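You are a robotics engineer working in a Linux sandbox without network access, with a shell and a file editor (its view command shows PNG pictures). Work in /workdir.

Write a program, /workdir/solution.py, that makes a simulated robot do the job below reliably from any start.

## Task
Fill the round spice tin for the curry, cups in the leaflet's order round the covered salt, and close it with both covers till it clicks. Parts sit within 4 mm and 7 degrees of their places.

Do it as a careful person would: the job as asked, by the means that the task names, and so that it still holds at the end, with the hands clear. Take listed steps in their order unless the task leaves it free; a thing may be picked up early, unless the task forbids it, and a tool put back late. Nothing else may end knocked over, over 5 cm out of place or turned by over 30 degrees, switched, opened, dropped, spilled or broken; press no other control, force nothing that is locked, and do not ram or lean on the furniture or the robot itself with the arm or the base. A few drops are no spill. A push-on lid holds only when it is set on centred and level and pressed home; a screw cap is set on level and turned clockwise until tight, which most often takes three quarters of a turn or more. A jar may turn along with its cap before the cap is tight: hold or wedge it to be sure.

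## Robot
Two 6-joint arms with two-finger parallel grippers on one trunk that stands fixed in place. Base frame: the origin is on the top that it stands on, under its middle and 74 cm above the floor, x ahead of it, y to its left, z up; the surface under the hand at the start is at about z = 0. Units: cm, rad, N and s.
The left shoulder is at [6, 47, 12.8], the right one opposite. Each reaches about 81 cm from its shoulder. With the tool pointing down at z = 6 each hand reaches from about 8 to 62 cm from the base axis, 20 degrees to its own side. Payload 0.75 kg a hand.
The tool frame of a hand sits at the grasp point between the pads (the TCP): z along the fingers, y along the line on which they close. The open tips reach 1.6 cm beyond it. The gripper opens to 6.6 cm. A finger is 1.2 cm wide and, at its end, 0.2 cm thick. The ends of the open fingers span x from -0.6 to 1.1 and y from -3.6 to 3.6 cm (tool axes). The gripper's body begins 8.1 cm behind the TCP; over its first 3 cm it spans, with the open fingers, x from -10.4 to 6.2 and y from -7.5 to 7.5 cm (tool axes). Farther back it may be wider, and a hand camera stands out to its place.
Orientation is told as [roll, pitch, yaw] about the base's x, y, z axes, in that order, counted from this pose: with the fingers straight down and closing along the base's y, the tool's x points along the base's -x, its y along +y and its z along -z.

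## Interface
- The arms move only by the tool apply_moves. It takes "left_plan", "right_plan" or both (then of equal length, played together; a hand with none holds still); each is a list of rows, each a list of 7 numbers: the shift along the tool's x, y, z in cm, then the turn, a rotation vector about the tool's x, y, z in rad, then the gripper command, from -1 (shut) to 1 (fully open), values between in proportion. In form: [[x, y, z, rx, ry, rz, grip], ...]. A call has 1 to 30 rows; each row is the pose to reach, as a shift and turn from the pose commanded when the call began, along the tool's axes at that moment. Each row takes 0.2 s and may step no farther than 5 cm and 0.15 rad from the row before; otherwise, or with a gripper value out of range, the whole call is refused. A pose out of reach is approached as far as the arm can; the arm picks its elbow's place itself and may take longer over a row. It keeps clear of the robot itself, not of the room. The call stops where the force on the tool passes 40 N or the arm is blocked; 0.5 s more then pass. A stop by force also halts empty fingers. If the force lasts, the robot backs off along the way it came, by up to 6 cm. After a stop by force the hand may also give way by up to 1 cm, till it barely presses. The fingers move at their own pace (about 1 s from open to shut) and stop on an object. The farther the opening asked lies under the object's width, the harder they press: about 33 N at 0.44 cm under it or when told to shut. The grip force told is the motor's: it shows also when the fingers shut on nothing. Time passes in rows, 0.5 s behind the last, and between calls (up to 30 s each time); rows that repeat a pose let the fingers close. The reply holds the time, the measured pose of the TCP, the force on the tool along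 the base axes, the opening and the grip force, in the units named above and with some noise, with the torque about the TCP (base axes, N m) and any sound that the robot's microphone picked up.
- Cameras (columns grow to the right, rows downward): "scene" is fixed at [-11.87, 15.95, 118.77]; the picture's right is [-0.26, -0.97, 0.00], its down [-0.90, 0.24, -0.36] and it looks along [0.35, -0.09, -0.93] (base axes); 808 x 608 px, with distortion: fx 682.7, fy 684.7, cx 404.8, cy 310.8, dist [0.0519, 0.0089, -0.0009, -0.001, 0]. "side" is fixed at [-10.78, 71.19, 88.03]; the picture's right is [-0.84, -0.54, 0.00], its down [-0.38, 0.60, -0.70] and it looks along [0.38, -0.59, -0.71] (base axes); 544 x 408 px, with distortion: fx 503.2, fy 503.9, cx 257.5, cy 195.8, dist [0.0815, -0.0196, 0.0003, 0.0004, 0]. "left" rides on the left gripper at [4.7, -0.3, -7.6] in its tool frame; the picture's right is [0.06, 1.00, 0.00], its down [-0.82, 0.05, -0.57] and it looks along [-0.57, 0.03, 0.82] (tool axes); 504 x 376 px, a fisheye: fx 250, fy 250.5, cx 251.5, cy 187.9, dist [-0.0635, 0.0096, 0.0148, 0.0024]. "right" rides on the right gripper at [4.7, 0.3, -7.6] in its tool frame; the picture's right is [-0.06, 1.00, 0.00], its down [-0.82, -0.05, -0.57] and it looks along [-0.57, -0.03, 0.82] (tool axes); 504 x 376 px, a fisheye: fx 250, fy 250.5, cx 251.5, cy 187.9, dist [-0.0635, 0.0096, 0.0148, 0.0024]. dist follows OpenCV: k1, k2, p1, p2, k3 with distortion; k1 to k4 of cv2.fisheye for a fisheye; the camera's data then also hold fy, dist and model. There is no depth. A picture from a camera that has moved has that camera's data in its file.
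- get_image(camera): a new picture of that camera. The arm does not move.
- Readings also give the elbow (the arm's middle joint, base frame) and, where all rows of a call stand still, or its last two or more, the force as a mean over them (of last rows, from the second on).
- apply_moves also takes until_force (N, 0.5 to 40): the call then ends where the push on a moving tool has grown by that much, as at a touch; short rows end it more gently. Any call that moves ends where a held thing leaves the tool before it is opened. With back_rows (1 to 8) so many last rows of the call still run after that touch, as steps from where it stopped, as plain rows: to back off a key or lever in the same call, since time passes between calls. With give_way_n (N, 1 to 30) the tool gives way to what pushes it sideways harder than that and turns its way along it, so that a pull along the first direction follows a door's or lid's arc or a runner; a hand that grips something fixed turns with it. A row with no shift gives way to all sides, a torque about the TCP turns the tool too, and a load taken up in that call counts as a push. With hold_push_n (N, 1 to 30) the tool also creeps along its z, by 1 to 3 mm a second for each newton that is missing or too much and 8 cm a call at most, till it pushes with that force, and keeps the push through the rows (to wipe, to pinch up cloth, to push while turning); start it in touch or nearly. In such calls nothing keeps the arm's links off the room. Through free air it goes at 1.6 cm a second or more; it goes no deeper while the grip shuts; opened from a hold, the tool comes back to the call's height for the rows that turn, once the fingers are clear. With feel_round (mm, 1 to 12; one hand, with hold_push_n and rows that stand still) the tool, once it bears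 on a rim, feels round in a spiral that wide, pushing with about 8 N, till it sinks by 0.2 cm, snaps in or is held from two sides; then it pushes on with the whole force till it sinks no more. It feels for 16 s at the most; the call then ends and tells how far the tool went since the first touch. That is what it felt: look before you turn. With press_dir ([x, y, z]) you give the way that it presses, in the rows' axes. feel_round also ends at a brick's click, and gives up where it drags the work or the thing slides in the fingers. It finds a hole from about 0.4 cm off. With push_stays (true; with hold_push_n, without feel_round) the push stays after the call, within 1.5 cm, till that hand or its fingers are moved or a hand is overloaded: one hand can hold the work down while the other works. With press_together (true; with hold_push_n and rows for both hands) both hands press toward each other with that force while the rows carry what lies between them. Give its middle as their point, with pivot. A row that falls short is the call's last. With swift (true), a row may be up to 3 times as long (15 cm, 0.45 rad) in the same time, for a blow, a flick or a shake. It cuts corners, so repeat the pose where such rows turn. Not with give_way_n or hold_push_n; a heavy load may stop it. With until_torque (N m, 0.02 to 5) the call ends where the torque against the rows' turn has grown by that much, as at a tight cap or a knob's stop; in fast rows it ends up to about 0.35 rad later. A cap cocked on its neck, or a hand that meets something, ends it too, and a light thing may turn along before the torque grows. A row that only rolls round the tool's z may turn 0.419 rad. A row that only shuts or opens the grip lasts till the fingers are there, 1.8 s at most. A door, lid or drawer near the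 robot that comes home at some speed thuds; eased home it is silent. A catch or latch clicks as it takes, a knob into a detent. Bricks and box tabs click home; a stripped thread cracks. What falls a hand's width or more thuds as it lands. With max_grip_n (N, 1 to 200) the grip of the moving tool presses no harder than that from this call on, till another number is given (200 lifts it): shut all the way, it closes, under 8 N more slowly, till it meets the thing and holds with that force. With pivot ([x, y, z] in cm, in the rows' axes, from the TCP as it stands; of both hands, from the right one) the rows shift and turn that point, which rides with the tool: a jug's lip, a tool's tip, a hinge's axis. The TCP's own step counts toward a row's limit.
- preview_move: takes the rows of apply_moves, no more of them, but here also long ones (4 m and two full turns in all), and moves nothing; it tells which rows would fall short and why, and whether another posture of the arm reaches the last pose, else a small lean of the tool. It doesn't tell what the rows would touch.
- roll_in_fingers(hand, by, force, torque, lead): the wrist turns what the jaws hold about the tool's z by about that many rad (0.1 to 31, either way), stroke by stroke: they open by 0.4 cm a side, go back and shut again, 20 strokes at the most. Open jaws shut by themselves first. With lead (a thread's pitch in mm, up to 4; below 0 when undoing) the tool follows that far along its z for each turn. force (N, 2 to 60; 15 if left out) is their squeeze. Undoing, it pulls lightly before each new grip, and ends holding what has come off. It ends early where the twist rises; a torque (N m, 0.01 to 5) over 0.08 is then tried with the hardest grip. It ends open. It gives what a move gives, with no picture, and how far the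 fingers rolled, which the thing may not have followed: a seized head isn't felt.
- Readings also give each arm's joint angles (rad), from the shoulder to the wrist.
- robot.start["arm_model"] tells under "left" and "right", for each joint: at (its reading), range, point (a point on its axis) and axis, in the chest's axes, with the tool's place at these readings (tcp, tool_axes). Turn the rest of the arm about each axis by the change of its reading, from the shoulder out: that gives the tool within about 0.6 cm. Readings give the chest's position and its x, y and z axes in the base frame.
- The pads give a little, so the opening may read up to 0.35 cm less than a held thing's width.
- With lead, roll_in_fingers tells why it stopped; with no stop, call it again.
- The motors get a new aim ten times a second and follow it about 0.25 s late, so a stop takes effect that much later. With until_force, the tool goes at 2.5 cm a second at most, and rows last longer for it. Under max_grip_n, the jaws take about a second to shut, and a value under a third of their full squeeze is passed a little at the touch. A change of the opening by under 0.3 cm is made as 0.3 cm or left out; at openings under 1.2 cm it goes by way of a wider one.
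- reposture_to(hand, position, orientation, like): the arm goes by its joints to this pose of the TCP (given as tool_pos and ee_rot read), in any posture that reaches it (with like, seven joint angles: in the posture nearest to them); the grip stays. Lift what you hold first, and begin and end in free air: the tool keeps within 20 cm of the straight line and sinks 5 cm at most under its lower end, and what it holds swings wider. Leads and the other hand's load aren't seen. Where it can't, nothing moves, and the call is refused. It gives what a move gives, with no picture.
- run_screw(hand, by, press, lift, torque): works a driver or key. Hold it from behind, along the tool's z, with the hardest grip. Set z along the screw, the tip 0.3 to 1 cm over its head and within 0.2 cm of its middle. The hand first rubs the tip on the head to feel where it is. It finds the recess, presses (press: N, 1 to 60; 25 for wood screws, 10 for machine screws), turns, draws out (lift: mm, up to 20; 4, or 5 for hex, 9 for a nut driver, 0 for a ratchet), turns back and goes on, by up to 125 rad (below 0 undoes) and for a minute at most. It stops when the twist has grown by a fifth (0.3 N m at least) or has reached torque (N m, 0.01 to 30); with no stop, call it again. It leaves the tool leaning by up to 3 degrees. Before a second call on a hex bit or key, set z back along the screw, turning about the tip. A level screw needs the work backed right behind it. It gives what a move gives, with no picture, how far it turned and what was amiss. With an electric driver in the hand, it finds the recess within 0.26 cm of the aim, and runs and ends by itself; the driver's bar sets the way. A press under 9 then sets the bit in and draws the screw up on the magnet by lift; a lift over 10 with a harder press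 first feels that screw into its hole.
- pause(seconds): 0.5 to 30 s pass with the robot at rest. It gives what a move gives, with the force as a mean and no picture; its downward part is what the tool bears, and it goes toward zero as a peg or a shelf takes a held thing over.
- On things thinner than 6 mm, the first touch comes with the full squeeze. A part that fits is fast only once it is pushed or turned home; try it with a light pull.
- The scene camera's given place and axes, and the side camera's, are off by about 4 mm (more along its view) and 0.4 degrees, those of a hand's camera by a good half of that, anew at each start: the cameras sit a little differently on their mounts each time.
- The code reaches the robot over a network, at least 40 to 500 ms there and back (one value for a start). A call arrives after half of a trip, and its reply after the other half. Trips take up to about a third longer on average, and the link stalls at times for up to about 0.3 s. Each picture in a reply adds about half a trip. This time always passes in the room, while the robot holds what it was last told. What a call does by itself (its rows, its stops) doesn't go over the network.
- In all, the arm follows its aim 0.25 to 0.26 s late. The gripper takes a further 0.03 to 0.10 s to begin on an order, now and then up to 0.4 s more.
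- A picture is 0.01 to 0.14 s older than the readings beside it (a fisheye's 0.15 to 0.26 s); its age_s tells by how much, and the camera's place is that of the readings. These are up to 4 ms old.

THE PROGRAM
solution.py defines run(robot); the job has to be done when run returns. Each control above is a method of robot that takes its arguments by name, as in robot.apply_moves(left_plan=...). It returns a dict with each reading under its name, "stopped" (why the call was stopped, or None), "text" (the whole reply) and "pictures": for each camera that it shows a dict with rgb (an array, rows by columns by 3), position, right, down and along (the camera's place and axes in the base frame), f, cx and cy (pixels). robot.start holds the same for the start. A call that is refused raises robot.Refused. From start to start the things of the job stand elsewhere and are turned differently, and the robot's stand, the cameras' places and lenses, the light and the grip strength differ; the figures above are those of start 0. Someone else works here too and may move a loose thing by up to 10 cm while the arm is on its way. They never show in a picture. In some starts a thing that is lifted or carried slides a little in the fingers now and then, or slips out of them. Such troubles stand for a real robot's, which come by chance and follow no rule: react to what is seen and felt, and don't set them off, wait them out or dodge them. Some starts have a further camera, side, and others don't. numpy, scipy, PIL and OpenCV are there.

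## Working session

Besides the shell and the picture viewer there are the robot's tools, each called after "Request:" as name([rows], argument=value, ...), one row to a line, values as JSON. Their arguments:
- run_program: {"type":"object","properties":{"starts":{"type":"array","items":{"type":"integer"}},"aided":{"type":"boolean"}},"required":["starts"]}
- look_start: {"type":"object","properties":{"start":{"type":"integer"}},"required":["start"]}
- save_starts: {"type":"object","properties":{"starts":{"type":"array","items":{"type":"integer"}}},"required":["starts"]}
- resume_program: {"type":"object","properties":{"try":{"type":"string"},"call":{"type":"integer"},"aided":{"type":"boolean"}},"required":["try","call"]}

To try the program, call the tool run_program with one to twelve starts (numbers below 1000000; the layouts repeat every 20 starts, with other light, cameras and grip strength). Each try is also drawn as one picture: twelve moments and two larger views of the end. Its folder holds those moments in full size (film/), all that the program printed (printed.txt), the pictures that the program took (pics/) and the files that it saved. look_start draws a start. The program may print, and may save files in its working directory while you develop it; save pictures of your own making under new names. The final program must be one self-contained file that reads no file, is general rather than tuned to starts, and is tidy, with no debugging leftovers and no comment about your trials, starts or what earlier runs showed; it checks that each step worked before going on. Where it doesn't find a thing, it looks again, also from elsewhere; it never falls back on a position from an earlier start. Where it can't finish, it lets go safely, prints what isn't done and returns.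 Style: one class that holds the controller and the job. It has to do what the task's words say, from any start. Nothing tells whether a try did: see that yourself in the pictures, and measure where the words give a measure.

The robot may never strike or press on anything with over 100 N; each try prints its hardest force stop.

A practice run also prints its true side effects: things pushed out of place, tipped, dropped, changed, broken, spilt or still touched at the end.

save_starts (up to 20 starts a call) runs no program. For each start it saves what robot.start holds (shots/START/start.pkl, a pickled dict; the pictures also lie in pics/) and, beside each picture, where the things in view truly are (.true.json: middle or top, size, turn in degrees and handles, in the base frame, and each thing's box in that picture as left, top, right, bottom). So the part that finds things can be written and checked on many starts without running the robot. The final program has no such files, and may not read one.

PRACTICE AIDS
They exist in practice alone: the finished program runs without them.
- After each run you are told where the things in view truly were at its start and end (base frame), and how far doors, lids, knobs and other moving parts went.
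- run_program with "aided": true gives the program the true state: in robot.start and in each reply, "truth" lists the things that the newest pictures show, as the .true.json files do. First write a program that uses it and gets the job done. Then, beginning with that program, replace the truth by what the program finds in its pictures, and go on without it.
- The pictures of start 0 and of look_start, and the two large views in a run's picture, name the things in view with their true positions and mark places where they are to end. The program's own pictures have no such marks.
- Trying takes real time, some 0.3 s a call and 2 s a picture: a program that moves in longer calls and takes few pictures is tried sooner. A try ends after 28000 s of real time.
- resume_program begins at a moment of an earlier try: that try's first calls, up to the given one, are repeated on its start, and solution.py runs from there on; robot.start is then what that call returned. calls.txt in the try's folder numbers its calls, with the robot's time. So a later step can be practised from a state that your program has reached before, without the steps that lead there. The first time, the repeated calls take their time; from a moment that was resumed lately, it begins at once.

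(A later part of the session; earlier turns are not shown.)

```bash
cd /workdir && cat src/1_head.py
```

```text
"""Fill the spice tin as its leaflet shows and close it with its covers.

Every part is round, so all measuring is done by fitting known circles to edges in the pictures.
One Kalman filter holds the places of the parts and the errors of the arms and cameras.
Lengths are in cm, angles in rad, and poses are true poses in the base frame unless named "read".
"""
from collections import Counter
from functools import partial
from itertools import product
from types import SimpleNamespace as Record

import cv2
import numpy as np
from scipy.ndimage import gaussian_filter1d
from scipy.optimize import least_squares, linear_sum_assignment
from scipy.spatial.transform import Rotation

HANDS = ("left", "right")
UP = np.array([0.0, 0.0, 1.0])
POINTING_DOWN = np.diag([-1.0, 1.0, -1.0])
WORK_AREA = np.array([35.0, 0.0, 0.0])

# The parts. A part's body may carry a knob. "ring" is the radius and height of the circle that shows best,
# as an edge of the given kind; "width" is what the fingers shut on, and "grasp" the height of their tips.
TIN, SALT, SALT_COVER, FLAT_COVER, DOME = "tin", "salt", "salt cover", "flat cover", "domed cover"
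CUPS = (SALT, "curry leaf", "chilli powder", "mustard seed", "turmeric", "cumin", "split gram")
CUP = Record(radius=2.8, body=3.4, height=3.4, ring=(2.745, 3.37), edge="rim", width=5.55, grasp=2.2)
SHAPES = {
    **dict.fromkeys(CUPS, CUP),
    TIN: Record(radius=10.2, body=6.6, height=6.6, ring=(10.1, 6.53), edge="ridge"),
    SALT_COVER: Record(radius=2.8, body=0.6, height=1.9, ring=(2.82, 0.55), edge="outline", width=1.3, grasp=0.95),
    FLAT_COVER: Record(radius=9.8, body=0.4, height=1.7, ring=(9.78, 0.35), edge="outline", width=1.75, grasp=0.8),
    DOME: Record(radius=10.6, body=2.3, height=4.3, ring=(10.45, 1.1), edge="outline", width=2.9, grasp=2.9)}
WIDE, CLICKING = (TIN, FLAT_COVER, DOME), (SALT_COVER, DOME)

# The inside of the tin, and how the parts go into it. Heights are those of a part's underside.
SEAT_PITCH, SEAT_RADIUS, SEAT_HEIGHT, TIN_FLOOR = 6.3, 3.07, 1.2, 0.4
TIN_BORE, LEDGE_RADIUS, LEDGE_TOP = 10.05, 9.55, 5.4
ENTRY_HEIGHT = {**dict.fromkeys(CUPS, 1.3), SALT_COVER: 3.8, FLAT_COVER: 6.6, DOME: 6.6}
SET_ON_BELOW = {**dict.fromkeys(CUPS, 0.9), SALT_COVER: 3.65, FLAT_COVER: 6.1, DOME: 6.6}
RESTING_HEIGHT = {**dict.fromkeys(CUPS, TIN_FLOOR), SALT_COVER: 3.3, FLAT_COVER: 5.4, DOME: 5.6}
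AIM_WITHIN = {**dict.fromkeys(CUPS, 0.2), SALT_COVER: 0.14, FLAT_COVER: 0.14, DOME: 0.2}
OFF_SEAT, MISFIT = 0.4, 0.65

# The leaflet: a leaning card with a ring of coloured discs, placed by the middle of its lower edge.
LEAFLET = Record(lean=0.548, half_width=21.0, height=26.5, depth=19.5, centre=(7.35, 14.3), pitch=8.18, disc=3.85)

# Colours as log(red, green, blue) relative to the table top.
CUP_COLOURS = {
    SALT: (0.8, 0.53, 0.31), "curry leaf": (-0.55, -0.54, -1.2), "chilli powder": (0.57, -0.82, -1.23),
    "mustard seed": (-0.75, -1.13, -1.36), "turmeric": (0.86, 0.26, -1.52), "cumin": (-0.02, -0.53, -1.07),
    "split gram": (0.66, 0.33, -0.12)}
DISC_COLOURS = {
    SALT: (1.05, 0.78, 0.57), "curry leaf": (-0.04, 0.03, -0.72), "chilli powder": (0.82, -0.54, -0.94),
    "mustard seed": (-0.33, -0.72, -0.92), "turmeric": (1.0, 0.5, -1.15), "cumin": (0.54, 0.0, -0.63),
    "split gram": (0.99, 0.67, 0.31)}
STEEL, BRASS, BLACK = np.array([0.55, 0.28, 0.0]), (0.45, -0.03, -1.07), (-0.6, -0.85, -1.08)

# How a part looks from any side: circular edges as (radius, height, 1 on top or -1 underneath),
# and circles of even colour on its top as (radius, height, colour).
EDGES = {
    **dict.fromkeys(CUPS, ((2.635, 3.4, 1), (2.775, 3.37, 1), (2.67, 0.03, -1))),
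    SALT_COVER: ((2.8, 0.55, 1), (0.64, 1.8, 1)),
    FLAT_COVER: ((9.75, 0.35, 1), (5.97, 0.1, 1), (0.66, 1.72, 1)),
    DOME: ((10.45, 1.1, 1), (1.47, 4.12, 1))}
PATCHES = {
    **{name: ((0.9, 3.3, colour), (1.8, 3.3, np.subtract(colour, 0.2))) for name, colour in CUP_COLOURS.items()},
    SALT_COVER: ((1.9, 0.6, STEEL), (0.3, 1.85, BLACK)),
    FLAT_COVER: ((6.5, 0.3, STEEL), (0.3, 1.65, BRASS)),
    DOME: ((6.5, 1.8, STEEL), (0.7, 4.2, BLACK))}

# The robot. The trunk and the shoulders are upright cylinders, as (radius, top).
TRUNK, SHOULDER = ((5.8, 9), (3, 200)), ((11, 2), (10.8, 18))
JOINTS = [0, 1, 3, 4, 5, 6]  # the readings that belong to real joints
WRIST, REACH = 20.0, 59.8  # from the tool to the wrist, and at most from there to the shoulder
TIP = np.array([0.33, -0.07, 1.6])  # between the fingertips, in the tool frame
FULLY_OPEN = 6.6
FRICTION_LAG = np.array([0.0015, 0.007, 0.005, 0.001, 0.002, 0.002])  # rad
LAG_BY_REACH = np.array([0, 0.0002, 0, 0, 0, 0])  # rad per cm
COMPLIANCE = np.array([6, 3.3, 3, 12, 12, 20]) * 1e-5  # rad per N cm

# Ways to hold and carry a part.
CARRY_HEIGHT = 8.4
GRIP_FORCE = 20
LEANS = np.radians([0, 5, -5, 10, -10, 15, -15, 20, -20, 25, -25, 30, 35, 40])
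LEAN_LIMITS = np.radians([-35, 50])
SHIFTS = (0, 0.25, -0.2, 0.5)
RELAY_COST = 1.2


class Trouble(Exception):
    """A step did not work."""


def wrap(angle):
    return (angle + np.pi) % (2 * np.pi) - np.pi


def turn(vector):
    """Rotation matrix of a rotation vector."""
    return cv2.Rodrigues(np.array(vector, float))[0]


def turn_vector(matrix):
    return Rotation.from_matrix(matrix).as_rotvec()


def level(angle):
    """Level unit vector with this bearing."""
    return np.array([np.cos(angle), np.sin(angle), 0.0])


def bearing(vector):
    return np.arctan2(vector[1], vector[0])


def tool_axes(heading, lean):
    """Tool axes whose camera faces `heading`, with the fingers leaning that way by `lean`."""
    return turn(heading * UP) @ turn([0, -lean, 0]) @ POINTING_DOWN


def heading_of(axes):
    return bearing(np.cross(axes[:, 1], UP))


def slant_of(up):
    """How far the fingers lean against a part's axis, which is given in the tool frame."""
    return np.arctan2(-up[0], -up[2])


def blend(start, goal, share):
    """The pose that lies this share of the way between two poses."""
    return start[0] + share * (goal[0] - start[0]), turn(share * turn_vector(goal[1] @ start[1].T)) @ start[1]


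def distance(start, goal):
    """Length of the way between two poses; a radian counts as 25 cm."""
    return max(np.linalg.norm(goal[0] - start[0]), 25 * np.linalg.norm(turn_vector(goal[1] @ start[1].T)))


def eased(length, pace):
    """Shares of a way, one for each row, that start and end gently."""
    count = int(np.ceil(length / pace)) + 2
    speeds = np.minimum(1, np.minimum(np.arange(1, count + 1), np.arange(count, 0, -1)) / 3)
    return np.cumsum(speeds) / speeds.sum()


def moved(pose, shift):
    return pose[0] + shift, pose[1]


def unit(vectors):
    return vectors / np.linalg.norm(vectors, axis=-1, keepdims=True)


def corner_gap(first, second):
    """Signed distance from a corner, given the signed distances from its two faces."""
    return np.hypot(np.maximum(first, 0), np.maximum(second, 0)) + np.minimum(np.maximum(first, second), 0)


def circle(radius, height, count):
    angles = np.linspace(0, 2 * np.pi, count, endpoint=False)
    return np.c_[radius * np.cos(angles), radius * np.sin(angles), np.full(count, height)]


def box(xs, ys, zs):
    return np.stack(np.meshgrid(xs, ys, zs, indexing="ij"), -1).reshape(-1, 3).astype(float)


def finger_points(opening, side):
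    """Points on the outer face of one finger, which is a wedge."""
    rows = []
    for back in (0, 0.4, 0.8, 1.2, 1.6, 2, 2.5, 3, 3.5, 4, 4.5, 5, 5.5, 6.2, 7, 9):
        half, thick = min(0.5 + 0.3 * back, 2.8), min(0.2 + 0.43 * back, 2.7)
        rows.append(TIP + box(np.linspace(-half, half, 5), [side * (opening / 2 + thick)], [-back]))
    return np.vstack(rows)


def hand_points(opening):
    """Points on the fingers, the gripper's body, its two camera housings and the wrist."""
    return np.vstack([
        finger_points(opening, -1), finger_points(opening, 1),
        box([-3.4, 0, 3.4], np.linspace(-7.7, 7.7, 9), [-7.7, -13]),
        box([4.3, 6.3], [-1.2, 0, 1.2], [-6.6, -9]),
        box([-6, -7.7, -9.4], [-2.4, 0, 2.4], [-8.1]), box([-11], [-2.4, 0, 2.4], [-10.5, -13]),
        box([-4, 4], [-4, 4], [-20])])


def to_pixels(view, local):
    """Pixels of points that are given in the camera's own axes."""
    k = view.dist
    if view.fisheye:
        off = np.hypot(local[..., 0], local[..., 1]) + 1e-9
        angle = np.arctan2(off, local[..., 2])
        a2 = np.minimum(angle, 1.3) ** 2
        flat = local[..., :2] * (angle * (1 + a2 * (k[0] + a2 * (k[1] + a2 * (k[2] + a2 * k[3])))) / off)[..., None]
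    else:
        flat = local[..., :2] / np.maximum(local[..., 2:], 1.0)
        x, y = flat[..., 0], flat[..., 1]
        r2 = x * x + y * y
        gain = 1 + r2 * (k[0] + r2 * (k[1] + r2 * k[4]))
        flat = np.stack([x * gain + 2 * k[2] * x * y + k[3] * (r2 + 2 * x * x),
                         y * gain + k[2] * (r2 + 2 * y * y) + 2 * k[3] * x * y], -1)
    return np.clip(flat * view.focal + view.centre, -4000, 4000)


def project(view, points):
    return to_pixels(view, (points - view.place) @ view.axes)


def sample(image, pixels, smooth=cv2.INTER_LINEAR):
    """Values of an image at an array of pixels; zero outside it."""
    grid = pixels.reshape(-1, pixels.shape[-2], 2).astype(np.float32)
    return cv2.remap(image, grid, None, smooth).reshape(pixels.shape[:-1] + image.shape[2:])


def edge_field(view, blur):
    """Directions of the edges as doubled angles, so that all clear edges count alike, and where they show."""
    down, across = np.gradient(cv2.GaussianBlur(view.colour, (0, 0), blur), axis=(0, 1))
    doubled = ((across + 1j * down) ** 2).sum(2) / ((across ** 2 + down ** 2).sum(2) + 0.0016 / blur)
    return np.float32(np.dstack([doubled.real, doubled.imag, np.ones(doubled.shape)]) * view.clear[..., None])


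def part_frames(view, places, ups):
    """Axes for many poses of a round part, with x towards the camera, and the camera's x and z in them."""
    eye = view.place - places
    above = (eye * ups).sum(1, keepdims=True)
    away = np.linalg.norm(eye - above * ups, axis=1, keepdims=True) + 1e-6
    front = (eye - above * ups) / away
    return np.stack([front, np.cross(ups, front), ups], 1), away, above


def edge_support(view, field, name, places, ups, count, hidden=None):
    """For many poses of a part: how much of its edges a picture bears out, and how much of them it could.

    Given a test for hidden points, the stripes that light leaves up a cup's wall count as edges too.
    """
    frames, away, above = part_frames(view, places, ups)
    lines, total = [], 0
    for radius, height, face in EDGES[name]:
        ring = circle(radius, height, count)
        lines.append((ring, ((face * (above - height) > 0) | (ring[:, 0] * away > radius ** 2)) * min(1, radius / 2)))
    if hidden and name in CUPS:
        angles = np.arccos(np.minimum(CUP.radius / away, 1)) * np.linspace(-1, 1, count // 4).repeat(4)
        heights, weights = np.tile([[0, 0.9, 2.5, 3.4], [0, 2, 2, 0]], count // 4)
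        stripes = np.dstack([CUP.radius * np.cos(angles), CUP.radius * np.sin(angles), heights + 0 * angles])
        lines.append((stripes, weights * away ** 2 / (away ** 2 + (above - CUP.body / 2) ** 2)))
    for line, weights in lines:
        points = places[:, None] + line @ frames
        pixels = project(view, points)
        along = (np.roll(pixels, 1, 1) - np.roll(pixels, -1, 1)) @ [1, 1j]
        along = along ** 2 / (np.abs(along) ** 2 + 1e-9)
        edges = sample(field, pixels) * (weights * ~hidden(points) if hidden else weights)[..., None] / count
        total += np.array([-(edges[..., 0] * along.real + edges[..., 1] * along.imag).sum(1), edges[..., 2].sum(1)])
    return total


def colour_support(view, name, places, ups, hidden):
    """The same for the colours of its top. The mouth of a cup on its side is dim, but never blue like its base."""
    frames, away, above = part_frames(view, places, ups)
    total = 0
    for radius, height, colour in PATCHES[name]:
        facing = np.clip(2.5 * (above - height) / np.hypot(away, above - height), 0, 1)[:, 0]
        points = places[:, None] + circle(radius, height, 6) @ frames
        pixels = project(view, points)
        shown = sample(view.clear, pixels, cv2.INTER_NEAREST) * ~hidden(points)
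        alike = 2 * np.exp(-(colour_distance(sample(view.colour, pixels), colour) / 0.28) ** 2) - 1
        alike = np.where(sample(view.blue, pixels) > 0.3, -1, np.maximum(alike, 0.3 - 1.3 * np.abs(ups[:, 2:])))
        total += np.array([(alike * shown).mean(1), shown.mean(1)]) * facing
    return total


def climb(score, starts, spreads, rounds):
    """Improve the best of these guesses by ever smaller random steps. Returns those that remain, the best first."""
    random, scores = np.random.default_rng(0), score(starts)
    for step in range(rounds):
        parents = starts[np.argsort(-scores)[:max(256 >> step, 8)]]
        steps = random.normal(size=(len(parents), 2048 // len(parents), len(spreads))) * spreads * 0.65 ** step
        steps[:, 0] = 0
        trials = parents[:, None] + steps
        scores = score(trials.reshape(-1, len(spreads))).reshape(len(parents), -1)
        starts, scores = trials[np.arange(len(parents)), scores.argmax(1)], scores.max(1)
    return starts[np.argsort(-scores)]


def outward_normals(pixels, inside, closed=True):
    along = np.roll(pixels, -1, 0) - np.roll(pixels, 1, 0) if closed else np.gradient(pixels, axis=0)
    normals = np.c_[along[:, 1], -along[:, 0]]
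    normals /= np.linalg.norm(normals, axis=1, keepdims=True) + 1e-9
    return normals if np.sum((pixels - inside) * normals) > 0 else -normals


def find_edges(view, pixels, normals, reach, kind, on_table=False):
    """Search along the normals for an edge. Returns the edge pixels and which of them are real.

    A "ridge" is a thin bright line, an "outline" is brighter inside, a "finger" is dark inside,
    and a "rim" is a ridge or else any change of colour.
    Where on_table holds, the table has to show outside the edge and not inside it.
    """
    step = 0.25 if reach < 6 else 0.5
    margin = int(5 / step)
    offsets = np.arange(-int(reach / step) - margin, int(reach / step) + margin + 1) * step
    lines = pixels[:, None] + normals[:, None] * offsets[:, None]
    sideways = np.c_[-normals[:, 1], normals[:, 0]][:, None]

    def profile(image):
        return sum(sample(image, lines + sideways * k, cv2.INTER_CUBIC) for k in (-1, 0, 1)) / 3

    def shifted(values, by):
        return np.roll(values, -int(by / step), 1)

    values = profile({"outline": view.red, "finger": view.bright}.get(kind, view.white))
    if kind in ("ridge", "rim"):
        strength = -gaussian_filter1d(values, 1 / step, order=2, truncate=5) / step ** 2 / 0.02
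    else:
        strength = gaussian_filter1d(values, 0.7 / step, order=1) / step / (0.06 if kind == "finger" else -0.025)
    strength /= gaussian_filter1d(values, 1.5 / step) + 20
    if kind == "rim":
        change = np.linalg.norm(gaussian_filter1d(profile(view.colour), 0.6 / step, axis=1, order=1), axis=2) / step
        strength = np.maximum(strength, 1.6 * change / (change + 0.04))
    peaks = (strength >= np.roll(strength, 1, 1)) & (strength > np.roll(strength, -1, 1))
    if kind == "finger":
        peaks &= shifted(values, -3) < 0.62 * view.table.max()
    else:
        peaks &= sample(view.clear, lines, cv2.INTER_NEAREST) > 0
    if np.any(on_table):
        blue = profile(view.blue)
        peaks &= (shifted(blue, 3) > 0.4) & (shifted(blue, -2) < 0.4) | ~on_table[:, None]
    score = np.where(peaks, np.minimum(strength, 4) * (1 - 0.3 * (offsets / reach) ** 2), 0)[:, margin:-margin]
    best, rows = score.argmax(1) + margin, np.arange(len(pixels))
    before, peak, after = (strength[rows, best + k] for k in (-1, 0, 1))
    fine = np.clip(0.5 * (before - after) / (before - 2 * peak + after - 1e-9), -1, 1)
    return pixels + normals * (offsets[best] + step * fine)[:, None], score.max(1) > 0.8


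def colour_distance(colours, reference):
    """Distance between log colours in which the hue counts for more than the brightness."""
    difference = colours - np.asarray(reference, np.float32)
    mean = difference.mean(-1, keepdims=True)
    return np.sqrt(((difference - mean) ** 2).sum(-1) + 0.12 * mean[..., 0] ** 2)
```

```bash
cd /workdir && cat src/2_model.py
```

```text
class SpiceTinJob:
    """The controller and the job."""

    def __init__(self, robot):
        self.robot = robot
        self.reading = robot.start
        self.fixed_cameras = [name for name in robot.start["pictures"] if name not in HANDS]
        self.state, self.covariance = np.zeros(0), np.zeros((0, 0))
        self.arms = {hand: self.make_arm(hand) for hand in HANDS}
        self.camera_slots = {name: self.add_state([0.5] * 3 + [0.006] * 3) for name in self.fixed_cameras}
        self.things = {name: self.make_thing(name) for name in SHAPES}
        self.tin, self.turn_slot = self.things[TIN], self.add_state([0.1])[0]
        self.leaflet, self.surveyed = None, False
        self.seat_votes, self.seats_read = 0, False
        self.clicks, self.upset = 0, False

    # ---- The filter, the arms and their errors

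    def add_state(self, spreads):
        """Add unknowns to the filter and return their indices."""
        first = len(self.state)
        self.state = np.r_[self.state, np.zeros(len(spreads))]
        self.covariance = np.pad(self.covariance, (0, len(spreads)))
        slot = np.arange(first, len(self.state))
        self.covariance[slot, slot] = np.square(spreads)
        return slot

    def make_thing(self, name):
        """A part. It is on the "table", in the "tin" or in a "hand"; None says that it has to be looked for."""
        return Record(name=name, shape=SHAPES[name], slot=self.add_state([1.0, 1.0]), z=0.0, where=None, lost=False,
                      lost_at=WORK_AREA, clicked=False, failed=[])

    def make_arm(self, hand):
        start = self.robot.start
        model, chest, picture = start["arm_model"][hand], np.array(start["chest position"]), start["pictures"][hand]
        place, axes = self.read_pose(hand)
        points = np.array(model["point"])[JOINTS] + chest
        arm = Record(
            hand=hand, zero=np.array(model["at"])[JOINTS], limits=np.array(model["range"])[JOINTS], points=points,
            directions=np.array(model["axis"])[JOINTS], shoulder=points[1], tcp=np.array(model["tcp"]) + chest,
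            tool=Rotation.from_matrix(np.array(model["tool_axes"]).T).as_matrix(),
            lens=axes.T @ (picture["position"] - place), lens_axes=axes.T @ self.picture_axes(picture),
            lens_error=np.zeros(3), command=(place, axes), grip=1.0, bias=np.zeros(6), play=np.zeros(6),
            last_seen=None, held=None, calibrated=False,
            joint_slot=self.add_state(np.radians([1.3, 1.1, 1.1, 3.0, 2.2, 1.2])),
            base_slot=self.add_state([0.25] * 3), lens_slot=self.add_state([0.08] * 3 + [0.003] * 3),
            local_slot=self.add_state([0.1] * 3 + [0.004] * 3))
        # The joints' errors largely cancel at the fingertips.
        block = np.ix_(arm.joint_slot, arm.joint_slot)
        moves = self.forward(arm, arm.zero)[2][:3]
        self.covariance[block] = np.linalg.inv(np.linalg.inv(self.covariance[block]) + moves.T @ moves / 0.7 ** 2)
        return arm

    def read_pose(self, hand):
        axes = Rotation.from_euler("xyz", self.reading[hand + "_ee_rot"]).as_matrix() @ POINTING_DOWN
        return np.array(self.reading[hand + "_tool_pos"]), axes

    def read_joints(self, arm):
        return np.array(self.reading[arm.hand + "_joint angles"])[JOINTS]

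    def opening(self, arm):
        return self.reading[arm.hand + "_opening"]

    @staticmethod
    def forward(arm, joints):
        """Place, axes and Jacobian of the tool, and the points of the joints."""
        axes, shift, points, directions = np.eye(3), np.zeros(3), [], []
        for point, direction, angle in zip(arm.points, arm.directions, joints - arm.zero):
            points.append(axes @ point + shift)
            directions.append(axes @ direction)
            axes = axes @ turn(direction * angle)
            shift = points[-1] - axes @ point
        place, points, directions = axes @ arm.tcp + shift, np.array(points), np.array(directions)
        return place, axes @ arm.tool, np.vstack([np.cross(directions, place - points).T, directions.T]), points

    def inverse(self, arm, place, axes, joints):
        """Joint angles near `joints` that give this pose, or None."""
        weights = np.array([1, 1, 1, 20, 20, 20])
        for _ in range(40):
            at, at_axes, jacobian, _ = self.forward(arm, joints)
            error = np.r_[place - at, turn_vector(axes @ at_axes.T)] * weights
            if np.abs(error).max() < 2e-3:
                return joints
            jacobian = jacobian * weights[:, None]
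            step = np.linalg.solve(jacobian.T @ jacobian + 0.01 * np.eye(6), jacobian.T @ error)
            joints = joints + step * min(1, 0.3 / np.abs(step).max())
        return None

    def exact_joints(self, arm):
        """The joint readings, refined by the reading of the tool's pose."""
        joints = self.inverse(arm, *self.read_pose(arm.hand), self.read_joints(arm))
        return self.read_joints(arm) if joints is None else joints

    def corrected(self, arm, place, axes, joints, state):
        """The true pose that belongs to a read one."""
        read = self.forward(arm, joints)
        true = self.forward(arm, joints + state[arm.joint_slot])
        local = state[arm.local_slot]
        return (place + true[0] - read[0] + state[arm.base_slot] + local[:3],
                turn(local[3:]) @ true[1] @ read[1].T @ axes)

    def tool_pose(self, arm):
        return self.corrected(arm, *self.read_pose(arm.hand), self.read_joints(arm), self.state)

    def joints_for(self, arm, place, axes, near):
        """Joint readings at which the tool truly has this pose, or None."""
        error, local = self.state[arm.joint_slot], self.state[arm.local_slot]
        joints = self.inverse(arm, place - self.state[arm.base_slot] - local[:3], turn(-local[3:]) @ axes,
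                              near + error)
        return None if joints is None else joints - error

    # ---- Pictures

    @staticmethod
    def picture_axes(picture):
        return Rotation.from_matrix(np.array([picture["right"], picture["down"], picture["along"]]).T).as_matrix()

    def take(self, camera):
        reply = self.robot.get_image(camera=camera)
        self.listen(reply)
        return self.make_view(camera, reply["pictures"][camera])

    def make_view(self, camera, picture):
        """A picture with its camera, and with the features that the finders use."""
        rgb = picture["rgb"].astype(np.float32)
        soft = cv2.GaussianBlur(rgb, (0, 0), 0.7)
        blue = (soft[..., 2] - soft[..., 0]) / (soft[..., 2] + soft[..., 0] + 20)
        table = np.median(soft[blue >= min(0.14, np.percentile(blue, 98))], axis=0)
        view = Record(
            camera=camera, arm=self.arms.get(camera), fisheye=picture["model"] == "fisheye", dist=picture["dist"],
            focal=np.array([picture["f"], picture["fy"]]), centre=np.array([picture["cx"], picture["cy"]]),
            read=(np.array(picture["position"]), self.picture_axes(picture)), table=table,
            red=rgb[..., 0].copy(), white=rgb.min(2), bright=rgb.max(2), colour=np.log((soft + 8) / (table + 8)),
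            blue=np.clip(blue / max((table[2] - table[0]) / (table[2] + table[0] + 20), 0.1), 0, 1))
        if view.arm:
            view.joints = self.read_joints(view.arm)
            self.loosen(view.arm, view.joints)
        if view.arm and not view.arm.calibrated and self.opening(view.arm) > FULLY_OPEN - 0.2:
            self.calibrate_lens(view)
        view.place, view.axes = self.camera_pose(view, self.state)
        self.mask_robot(view)
        return view

    def loosen(self, arm, joints):
        """Forget an arm's local error as far as it has moved since its last picture."""
        if arm.last_seen is not None:
            keep = 0.97 * np.exp(-np.linalg.norm(joints - arm.last_seen))
            slot = arm.local_slot
            self.state[slot] *= keep
            self.covariance[slot] *= keep
            self.covariance[:, slot] *= keep
            self.covariance[slot, slot] += (1 - keep ** 2) * np.square([0.1] * 3 + [0.004] * 3)
        arm.last_seen = joints

    def camera_pose(self, view, state):
        place, axes = view.read
        arm = view.arm
        if arm is None:
            error = state[self.camera_slots[view.camera]]
            return place + error[:3], turn(error[3:]) @ axes
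        axes = axes @ arm.lens_axes.T
        place, axes = self.corrected(arm, place - axes @ arm.lens, axes, view.joints, state)
        lens, lens_axes = self.lens_pose(arm, state)
        return place + axes @ lens, axes @ lens_axes

    @staticmethod
    def lens_pose(arm, state):
        """The pose of a hand's camera in the tool frame."""
        error = state[arm.lens_slot]
        return arm.lens + arm.lens_error + error[:3], turn(error[3:]) @ arm.lens_axes

    def camera_jacobian(self, view, state):
        """How the camera shifts and turns with each unknown."""
        arm = view.arm
        slots = np.r_[arm.joint_slot, arm.base_slot, arm.lens_slot, arm.local_slot] if arm \
            else self.camera_slots[view.camera]
        place, axes = self.camera_pose(view, state)
        jacobian = np.zeros((6, len(state)))
        for index in slots:
            nudged = state.copy()
            nudged[index] += 1e-4
            shifted, turned = self.camera_pose(view, nudged)
            jacobian[:, index] = np.r_[shifted - place, turn_vector(turned @ axes.T)] / 1e-4
        return jacobian

    @staticmethod
    def mask(view, pixels):
        hull = cv2.convexHull(np.round(pixels).astype(np.int32))
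        cv2.fillConvexPoly(view.clear, hull, 0)
        cv2.polylines(view.clear, [hull], True, 0, 5)

    def mask_robot(self, view):
        """Mark the pixels that are inside the picture and not covered by the robot."""
        height, width = view.red.shape
        view.clear = np.pad(np.ones((height - 10, width - 10), np.uint8), 5)
        if view.arm:
            rows, columns = np.indices((height, width))
            view.clear[np.hypot(columns - view.centre[0], rows - view.centre[1]) > 1.02 * view.focal[0]] = 0
            opening, (lens, lens_axes) = self.opening(view.arm), self.lens_pose(view.arm, self.state)
            for side in (-1, 1):
                outer = finger_points(opening, side)
                inner = outer * [1, 0, 1] + [0, TIP[1] + side * opening / 2, 0]
                self.mask(view, to_pixels(view, (np.vstack([outer, inner]) - lens) @ lens_axes))
            return
        cube = box([-1, 1], [-1, 1], [-1, 1])
        for arm in self.arms.values():
            place, axes = self.tool_pose(arm)
            joints = self.forward(arm, self.read_joints(arm))[3]
            self.mask(view, project(view, place + hand_points(self.opening(arm)) @ axes.T))
            for first, second in ((1, 2), (2, 4)):
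                self.mask(view, project(view, np.vstack([joints[first] + 3 * cube, joints[second] + 3 * cube])))

    def calibrate_lens(self, view):
        """Find where a hand's camera sits on its mount, from the outline of the open fingers."""
        arm, half = view.arm, self.opening(view.arm) / 2
        back, across = np.linspace(0.3, 3.6, 12), np.linspace(0.05, 0.6, 8)
        lines = []
        for side in (-1, 1):
            inside = np.array([0.3, side * half, 0.6])
            lines += [(np.c_[-0.143 - 0.304 * back, TIP[1] + side * (half + 0.07 * back), TIP[2] - back], inside),
                      (box(across, [TIP[1] + side * half], [TIP[2]]), inside),
                      (np.c_[0.8 + 0.2 * back, TIP[1] + side * (half + 0.377 + 0.43 * back), TIP[2] - back], inside)]
        points = np.vstack([line for line, _ in lines])

        def pixels_of(tool_points, error):
            return to_pixels(view, (tool_points - arm.lens - error) @ arm.lens_axes)

        def misses(error):
            return np.r_[((pixels_of(points, error) - edges) * normals).sum(1) * found, 1.2 * error]

        error = np.zeros(3)
        for reach in (18, 12, 6, 3, 2):
            normals = np.vstack([outward_normals(pixels_of(line, error), pixels_of(inside, error), closed=False)
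                                 for line, inside in lines])
            edges, found = find_edges(view, pixels_of(points, error), normals, reach, "finger")
            error = least_squares(misses, error, loss="cauchy", f_scale=max(0.4, reach / 4)).x
        if np.mean(found & (np.abs(misses(error)[:-3]) < 1)) > 0.75:
            arm.lens_error, arm.calibrated = error, True

    # ---- Measuring the parts

    def seat_of(self, thing, state):
        """Where a part belongs, seen from the tin's middle."""
        if thing.name not in CUPS[1:]:
            return np.zeros(3)
        return SEAT_PITCH * level(state[self.turn_slot] - self.leaflet.order.index(thing.name) * np.pi / 3)

    def place_of(self, thing, state=None):
        """The middle of a part's underside. In the tin, the filter holds only how far it is off its seat."""
        state = self.state if state is None else state
        place = np.r_[state[thing.slot], thing.z]
        return place + self.place_of(self.tin, state) + self.seat_of(thing, state) if thing.where == "tin" else place

    def reset(self, slot, values, spread):
        self.state[slot] = values
        self.covariance[slot] = 0
        self.covariance[:, slot] = 0
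        self.covariance[slot, slot] = spread ** 2

    def put_on_table(self, thing, place, spread):
        self.reset(thing.slot, place[:2], spread)
        thing.where, thing.z = "table", 0.0

    def put_in_tin(self, thing):
        """Map a part in its seat, and allow for the tin having been nudged."""
        self.reset(thing.slot, 0, 0.12)
        thing.where, thing.z = "tin", RESTING_HEIGHT[thing.name]
        self.covariance[self.tin.slot, self.tin.slot] += 0.12 ** 2
        self.covariance[self.turn_slot, self.turn_slot] += 0.012 ** 2

    def lose(self, thing, near=None):
        thing.lost_at = self.place_of(thing) if near is None else near
        thing.where, thing.lost = None, True

    def standing(self):
        return [thing for thing in self.things.values() if thing.where in ("table", "tin")]

    def hidden_by(self, thing, view, points):
        """Which points lie behind a part, or behind the tin's wall."""
        radius, depths = thing.shape.radius, np.maximum(thing.z + thing.shape.body - points[..., 2:], 0)
        start = (points - self.place_of(thing))[..., :2]
        ray = (view.place - points)[..., :2] * depths / (view.place[2] - points[..., 2:])
        share = np.clip(-(start * ray).sum(-1) / ((ray * ray).sum(-1) + 1e-9), 0, 1)
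        crosses = (np.linalg.norm(start + ray * share[..., None], axis=-1) < radius + 0.1) & (depths[..., 0] > 0.1)
        if thing is self.tin:
            crosses &= np.linalg.norm([start, start + ray], axis=-1).max(0) > TIN_BORE - 0.1
        return crosses

    def in_sight(self, view, points, owner=None):
        """Which points show in the picture, hidden neither by the robot nor by another part."""
< truncated lines 291-338 >
...))
                reach = min(max(3 * spread + 1.5, 0.55 * reaches.get(thing.name, 0), 2), 26)
                if reach > 0.8 * np.ptp(pixels, axis=0).max():
                    continue
                reaches[thing.name] = reach
                on_table = self.against_table(view, points) & (thing.where == "table")
                edges, found = find_edges(view, pixels, normals, reach, thing.shape.edge, on_table)
                row[:, size + index] = 1
                miss = ((edges - pixels) * normals).sum(1) - change[size + index]
                noise = 0.4 + 0.025 * np.linalg.norm(slope, axis=1).mean()
                shares[thing.name] = np.mean(found & (np.abs(miss) < 0.4 + 1.3 * noise))
                rows.append(row[found])
                misses.append(miss[found] + row[found] @ change)
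                weights.append(np.full(found.sum(), 16 / count / noise ** 2))
                scales.append(np.full(found.sum(), max(0.6, reach / 4)))
            if not rows:
                break
            rows, misses, weights, scales = (np.concatenate(part) for part in (rows, misses, weights, scales))
            for attempt in range(5):
                trust = weights / (1 + ((misses - rows @ change) / scales / (1 if attempt else 3)) ** 2)
                information = prior + rows.T @ (rows * trust[:, None])
                change = np.linalg.solve(information, rows.T @ (misses * trust))
            covariance = np.linalg.inv(information)[:size, :size]
        return self.state + change[:size], (covariance + covariance.T) / 2, shares

    def measure(self, view):
        """Update the filter from a picture. Returns the names seen in their places and those missed there."""
        things, missed = self.standing(), set()
        for thing in things:
            self.covariance[thing.slot, thing.slot] += 0.01 ** 2
        while True:
            state, covariance, shares = self.fit_map(view, things)
            poor = {name for name, share in shares.items() if share < 0.45}
            if not poor:
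                break
            worst = min(shares.values())
            missed |= {name for name in poor if shares[name] < worst + 0.15}
            things = [thing for thing in things if thing.name not in missed]
        self.state, self.covariance = state, covariance
        view.place, view.axes = self.camera_pose(view, state)
        return set(shares), missed

    def measure_held(self, view):
        """See whether the held part has slid or turned between the pads since it was gripped."""
        held, field = view.arm.held, edge_field(view, 0.4)
        camera = Record(**vars(view))
        camera.place, camera.axes = self.lens_pose(view.arm, self.state)
        offset, up = held.gripped
        weight, usual_turn = (0.04, 0.08) if held.thing.name in WIDE else (0.08, 0.025)

        def poses(changes):
            turns = Rotation.from_rotvec(changes[:, 3:] * [0, 1, 0])
            return TIP + changes[:, :3] + turns.apply(offset - TIP), turns.apply(up)

        def score(changes):
            agreed, shown = edge_support(camera, field, held.thing.name, *poses(changes), 32)
            return agreed / (shown + 0.2) - weight * np.log1p(((changes / [0.1, 0.04, 0.15, usual_turn]) ** 2).sum(1))

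        spreads = np.array([0.25, 0.04, 0.4, 0.1])
        starts = np.random.default_rng(0).normal(size=(2000, 4)) * spreads * np.linspace(0, 1.5, 2000)[:, None]
        (held.offset,), (held.up,) = poses(climb(score, starts, spreads / 3, 6)[:1])

    @staticmethod
    def sag(shape, ups):
        """How far a tilted part reaches below its middle."""
        return shape.radius * np.hypot(ups[..., 0], ups[..., 1]) + shape.body / 2 * np.abs(ups[..., 2])

    def pose_scorer(self, thing, spot, views, blur, count):
        """A function that tells how well the pictures bear out guesses at a part's middle and axis."""
        shape = thing.shape
        scales = [view.focal[0] / np.linalg.norm(view.place - spot) for view in views]
        fields = [edge_field(view, max(0.6, blur * scale)) for view, scale in zip(views, scales)]

        def score(guesses, by_edges=1):
            middles, ups = guesses[:, :3], unit(guesses[:, 3:])
            places, edges, colours = middles - ups * shape.body / 2, 0, 0
            for view, field in zip(views, fields):
                hidden = partial(self.hidden_by, self.tin, view)
                edges += edge_support(view, field, thing.name, places, ups, count, hidden)
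                colours += colour_support(view, thing.name, places, ups, hidden)
            sunk = np.maximum(self.sag(shape, ups) - middles[:, 2],
                              shape.body / 2 - self.clearance(middles[:, None], thing))
            return (by_edges * edges[0] / (edges[1] + 0.4 * len(views)) + 0.2 * colours[0] / (colours[1] + 1)
                    - np.maximum(sunk - 0.4, 0) - np.maximum(-0.4 - ups[:, 2], 0))
        return score

    def find_pose(self, thing, spot, views):
        """Search near a spot for a part that may lie any way. Returns the best score, the middle and the axis."""
        shape, random, count = thing.shape, np.random.default_rng(0), 30000
        tilts = random.choice([0, np.pi / 2, np.pi / 2], count) * (shape is CUP)
        tilts += random.normal(size=count) * random.choice([0.03, 0.3], count)
        azimuths = random.uniform(0, 2 * np.pi, count)
        ups = np.c_[np.sin(tilts) * np.cos(azimuths), np.sin(tilts) * np.sin(azimuths), np.cos(tilts)]
        heights = self.sag(shape, ups) + np.where(random.random(count) < 0.6, 0.2, random.uniform(0, 7, count))
        offsets = random.normal(size=(count, 2)) * random.choice([1.5, 5, 5], (count, 1))
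        guesses, spreads = np.c_[spot[:2] + offsets, heights, ups], np.repeat([0.7, 0.7 / shape.radius], 3)
        guesses = climb(self.pose_scorer(thing, spot, views, 0.2, 16), guesses, spreads, 5)
        score = self.pose_scorer(thing, spot, views, 0.07, 32)
        best = climb(score, guesses, spreads / 3, 6)[:1]
        both = np.vstack([best, best * np.repeat([1, -1], 3)])
        return score(best)[0], best[0, :3], unit(both[score(both, by_edges=0).argmax(), 3:])

    @staticmethod
    def find_discs(view, height, inner, outer):
        """Places, the likeliest first, where the blue top shows round the outer radius and not within the inner."""
        cell = 0.2 if outer < 5 else 0.4
        xs, ys = np.arange(-22, 84, cell), np.arange(-84, 84, cell)
        pixels = project(view, box(xs, ys, [height])).reshape(len(xs), len(ys), 2)
        clear = sample(view.clear, pixels, cv2.INTER_NEAREST).astype(np.float32)
        table = np.clip(sample(view.blue, pixels) * 2.5 - 0.5, 0, 1) * clear
        span, gap = int((outer + 2) / cell), 1.25 * cell
        radii = cell * np.hypot(*np.mgrid[-span:span + 1, -span:span + 1])

        def table_share(low, high):
            kernel = ((radii > low) & (radii < high)).astype(np.float32)
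            kernel /= kernel.sum()
            shown = cv2.filter2D(clear, -1, kernel)
            return cv2.filter2D(table, -1, kernel) / np.maximum(shown, 0.01), shown

        outside, shown = table_share(outer + gap, outer + 3 * gap)
        edge, (inside, shown_inside) = table_share(inner - 3 * gap, inner - gap / 2)[0], table_share(0, inner - gap)
        score = (outside - edge - inside) * (np.minimum(shown, shown_inside) > 0.6)
        least = 0.6 if inner == outer else 0.35
        peaks = np.argwhere((score > least) & (score == cv2.dilate(score, np.ones((span, span), np.uint8))))
        return [np.array([xs[i], ys[j], 0.0]) for i, j in sorted(peaks, key=lambda peak: -score[tuple(peak)])]

    @staticmethod
    def colours_on(view, centre, radii, count=24):
        """Colours that show on some level circles round a point."""
        pixels = project(view, centre + np.vstack([circle(radius, 0, count) for radius in radii]))
        return sample(view.colour, pixels)[sample(view.clear, pixels, cv2.INTER_NEAREST) > 0]

    @staticmethod
    def upside_down(middle, views):
        """Whether the cup that stands here shows an even base on top, in place of its heap and inner wall."""
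        points, even = np.vstack([circle(radius, CUP.body / 2, 24) for radius in (0.7, 1.4, 1.9, 2.3)]), 0
        for view in views:
            pixels = project(view, middle + points)
            shade = sample(view.colour, pixels).mean(1)
            shade = shade - points @ np.linalg.lstsq(points, shade, rcond=None)[0]
            even += sample(view.clear, pixels).all() and np.percentile(np.abs(shade), 85) < 0.05
        return even > 1

    def identify(self, view, place, name):
        """Whether the round thing at this place has the colours of that part."""
        shape = SHAPES[name]
        body = self.colours_on(view, place + 0.85 * shape.body * UP, np.array([0.45, 0.55, 0.65]) * shape.radius)
        if len(body) < 30:
            return False
        body = np.median(body, axis=0)
        if shape is CUP:
            middle = self.colours_on(view, place + 2.9 * UP, np.arange(0.3, 1.9, 0.3)).mean(1)
            knob = name in (SALT, "split gram") and np.percentile(middle, 3) < np.median(middle) - 0.45
            nearest = min(CUP_COLOURS, key=lambda spice: colour_distance(body, CUP_COLOURS[spice]))
            return nearest == name and colour_distance(body, CUP_COLOURS[name]) < 0.4 and not knob
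        if name == TIN and any(thing.where == "tin" for thing in self.things.values()):
            return True
        if colour_distance(body - body.mean(), STEEL - STEEL.mean()) > 0.2 or body.mean() < -0.45:
            return False
        if name == TIN:
            floor = [self.colours_on(view, place + 5.6 * UP, [radius], 48).mean(1) for radius in range(3, 8)]
            return np.percentile(np.abs(np.diff(np.concatenate(floor))), 70) > 0.062
        knob = self.colours_on(view, place + (shape.height - 0.4) * UP, [0.1 * shape.width, 0.25 * shape.width])
        if len(knob) < 24:
            return False
        knob = np.median(knob, axis=0) - body
        if name == FLAT_COVER:
            return knob[0] - knob[2] > 0.45
        return knob.mean() < (-0.7 if name == DOME else -0.3)

    def discover(self, view, names):
        """Look for these parts anywhere on the table in one picture. Maps and returns those that are found."""
        discs, found = {}, set()
        for name in names:
            thing, shape = self.things[name], SHAPES[name]
            others = [other for other in self.standing() if other.where == "table"
                      and (other.name not in names or other.name in found)]
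            if shape.ring not in discs:
                discs[shape.ring] = self.find_discs(view, shape.ring[1], shape.radius, shape.radius)
            for place in discs[shape.ring]:
                if any(np.linalg.norm(place - self.place_of(other)) < max(shape.radius, other.shape.radius)
                       for other in others) or not self.identify(view, place, name):
                    continue
                before = self.state.copy(), self.covariance.copy(), thing.where, thing.z
                self.put_on_table(thing, place, 0.8)
                state, covariance, shares = self.fit_map(view, [thing])
                if shares.get(name, 0) > 0.55:
                    self.state, self.covariance = state, covariance
                    found.add(name)
                    break
                self.state, self.covariance, thing.where, thing.z = before
            view.place, view.axes = self.camera_pose(view, self.state)
        return found

    def read_leaflet(self, view):
        """Find the leaflet and read the spices clockwise from its top."""
        names = list(DISC_COLOURS)
        distances = np.stack([colour_distance(view.colour, DISC_COLOURS[name]) for name in names], -1)
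        likeness = np.exp(-(distances / 0.4) ** 2) * view.clear[..., None]
        slope = np.array([np.sin(LEAFLET.lean), 0, np.cos(LEAFLET.lean)])
        face = np.array([slope, [0, -1, 0], [0, 0, 0]])
        discs = np.vstack([np.zeros(3), circle(LEAFLET.pitch, 0, 6)]) + [LEAFLET.centre[1], -LEAFLET.centre[0], 0]
        spots = (discs[:, None] + circle(0.85 * LEAFLET.disc, 0, 8)) @ face

        def match(poses):
            cos, sin = np.cos(poses[:, 2, None, None]), np.sin(poses[:, 2, None, None])
            points = np.stack(np.broadcast_arrays(poses[:, 0, None, None] + cos * spots[..., 0] - sin * spots[..., 1],
                                                  poses[:, 1, None, None] + sin * spots[..., 0] + cos * spots[..., 1],
                                                  spots[..., 2]), -1)
            pixels = project(view, points).reshape(len(poses), -1, 2)
            return np.stack([sample(likeness[..., k].copy(), pixels).reshape(len(poses), 7, -1).mean(2)
                             for k in range(len(names))], -1)

        def best_of(poses):
            return poses[match(poses).max(1).sum(1).argmax()]

        pose = best_of(np.array([best_of(box(np.arange(35, 85, 1.5), np.arange(-40, 40, 1.5), [yaw]))
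                                 for yaw in np.arange(-0.6, 0.61, 0.15)]))
        for step in (0.6, 0.25):
            pose = best_of(pose + step * box(range(-3, 4), range(-3, 4), 0.08 * np.arange(-3, 4)))
        table = match(pose[None])[0]
        slots, spices = linear_sum_assignment(-table)
        if names[spices[0]] == SALT and table[slots, spices].min() > 0.3:
            self.leaflet = Record(place=np.r_[pose[:2], 0], yaw=pose[2], order=[names[k] for k in spices[1:]])

    def seat_pattern(self, view):
        """How well the rims of the six outer seats show for each half degree that the tin may be turned."""
        steps = np.linspace(-10, 10, 201)
        points = self.place_of(self.tin) + box(steps, steps, [SEAT_HEIGHT]).reshape(201, 201, 3)
        shown = self.in_sight(view, points)
        shade = np.log(np.maximum(sample(view.white, project(view, points), cv2.INTER_CUBIC), 0) + 20)
        sharp = cv2.GaussianBlur(shade, (0, 0), 0.65)
        along_x, along_y = np.gradient(sharp)
        edges = (along_x + 1j * along_y) ** 2 / (along_x ** 2 + along_y ** 2 + 0.02 ** 2)
        ridges = np.clip((sharp - cv2.GaussianBlur(shade, (0, 0), 1.5)) / 0.04, -1, 1)
        features = np.float32(np.dstack([edges.real, edges.imag, ridges, shown]) * shown[..., None])
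        rays, centres = circle(1, 0, 48), circle(SEAT_PITCH, 0, 720)[:, None]

        def on_rims(radius):
            return sample(features, 100 + 10 * (centres + radius * rays)[..., 1::-1])

        band, crest = np.mean([on_rims(radius) for radius in np.arange(2.55, 3.4, 0.1)], 0), on_rims(SEAT_RADIUS)
        radial = (rays[:, 0] + 1j * rays[:, 1]) ** 2
        score = band[..., 0] * radial.real + band[..., 1] * radial.imag + crest[..., 2]
        counts = band[..., 3].reshape(6, 120, -1).sum((0, 2))
        return score.reshape(6, 120, -1).sum((0, 2)) / (counts + 30) * (counts.mean() / 288) ** 2
```

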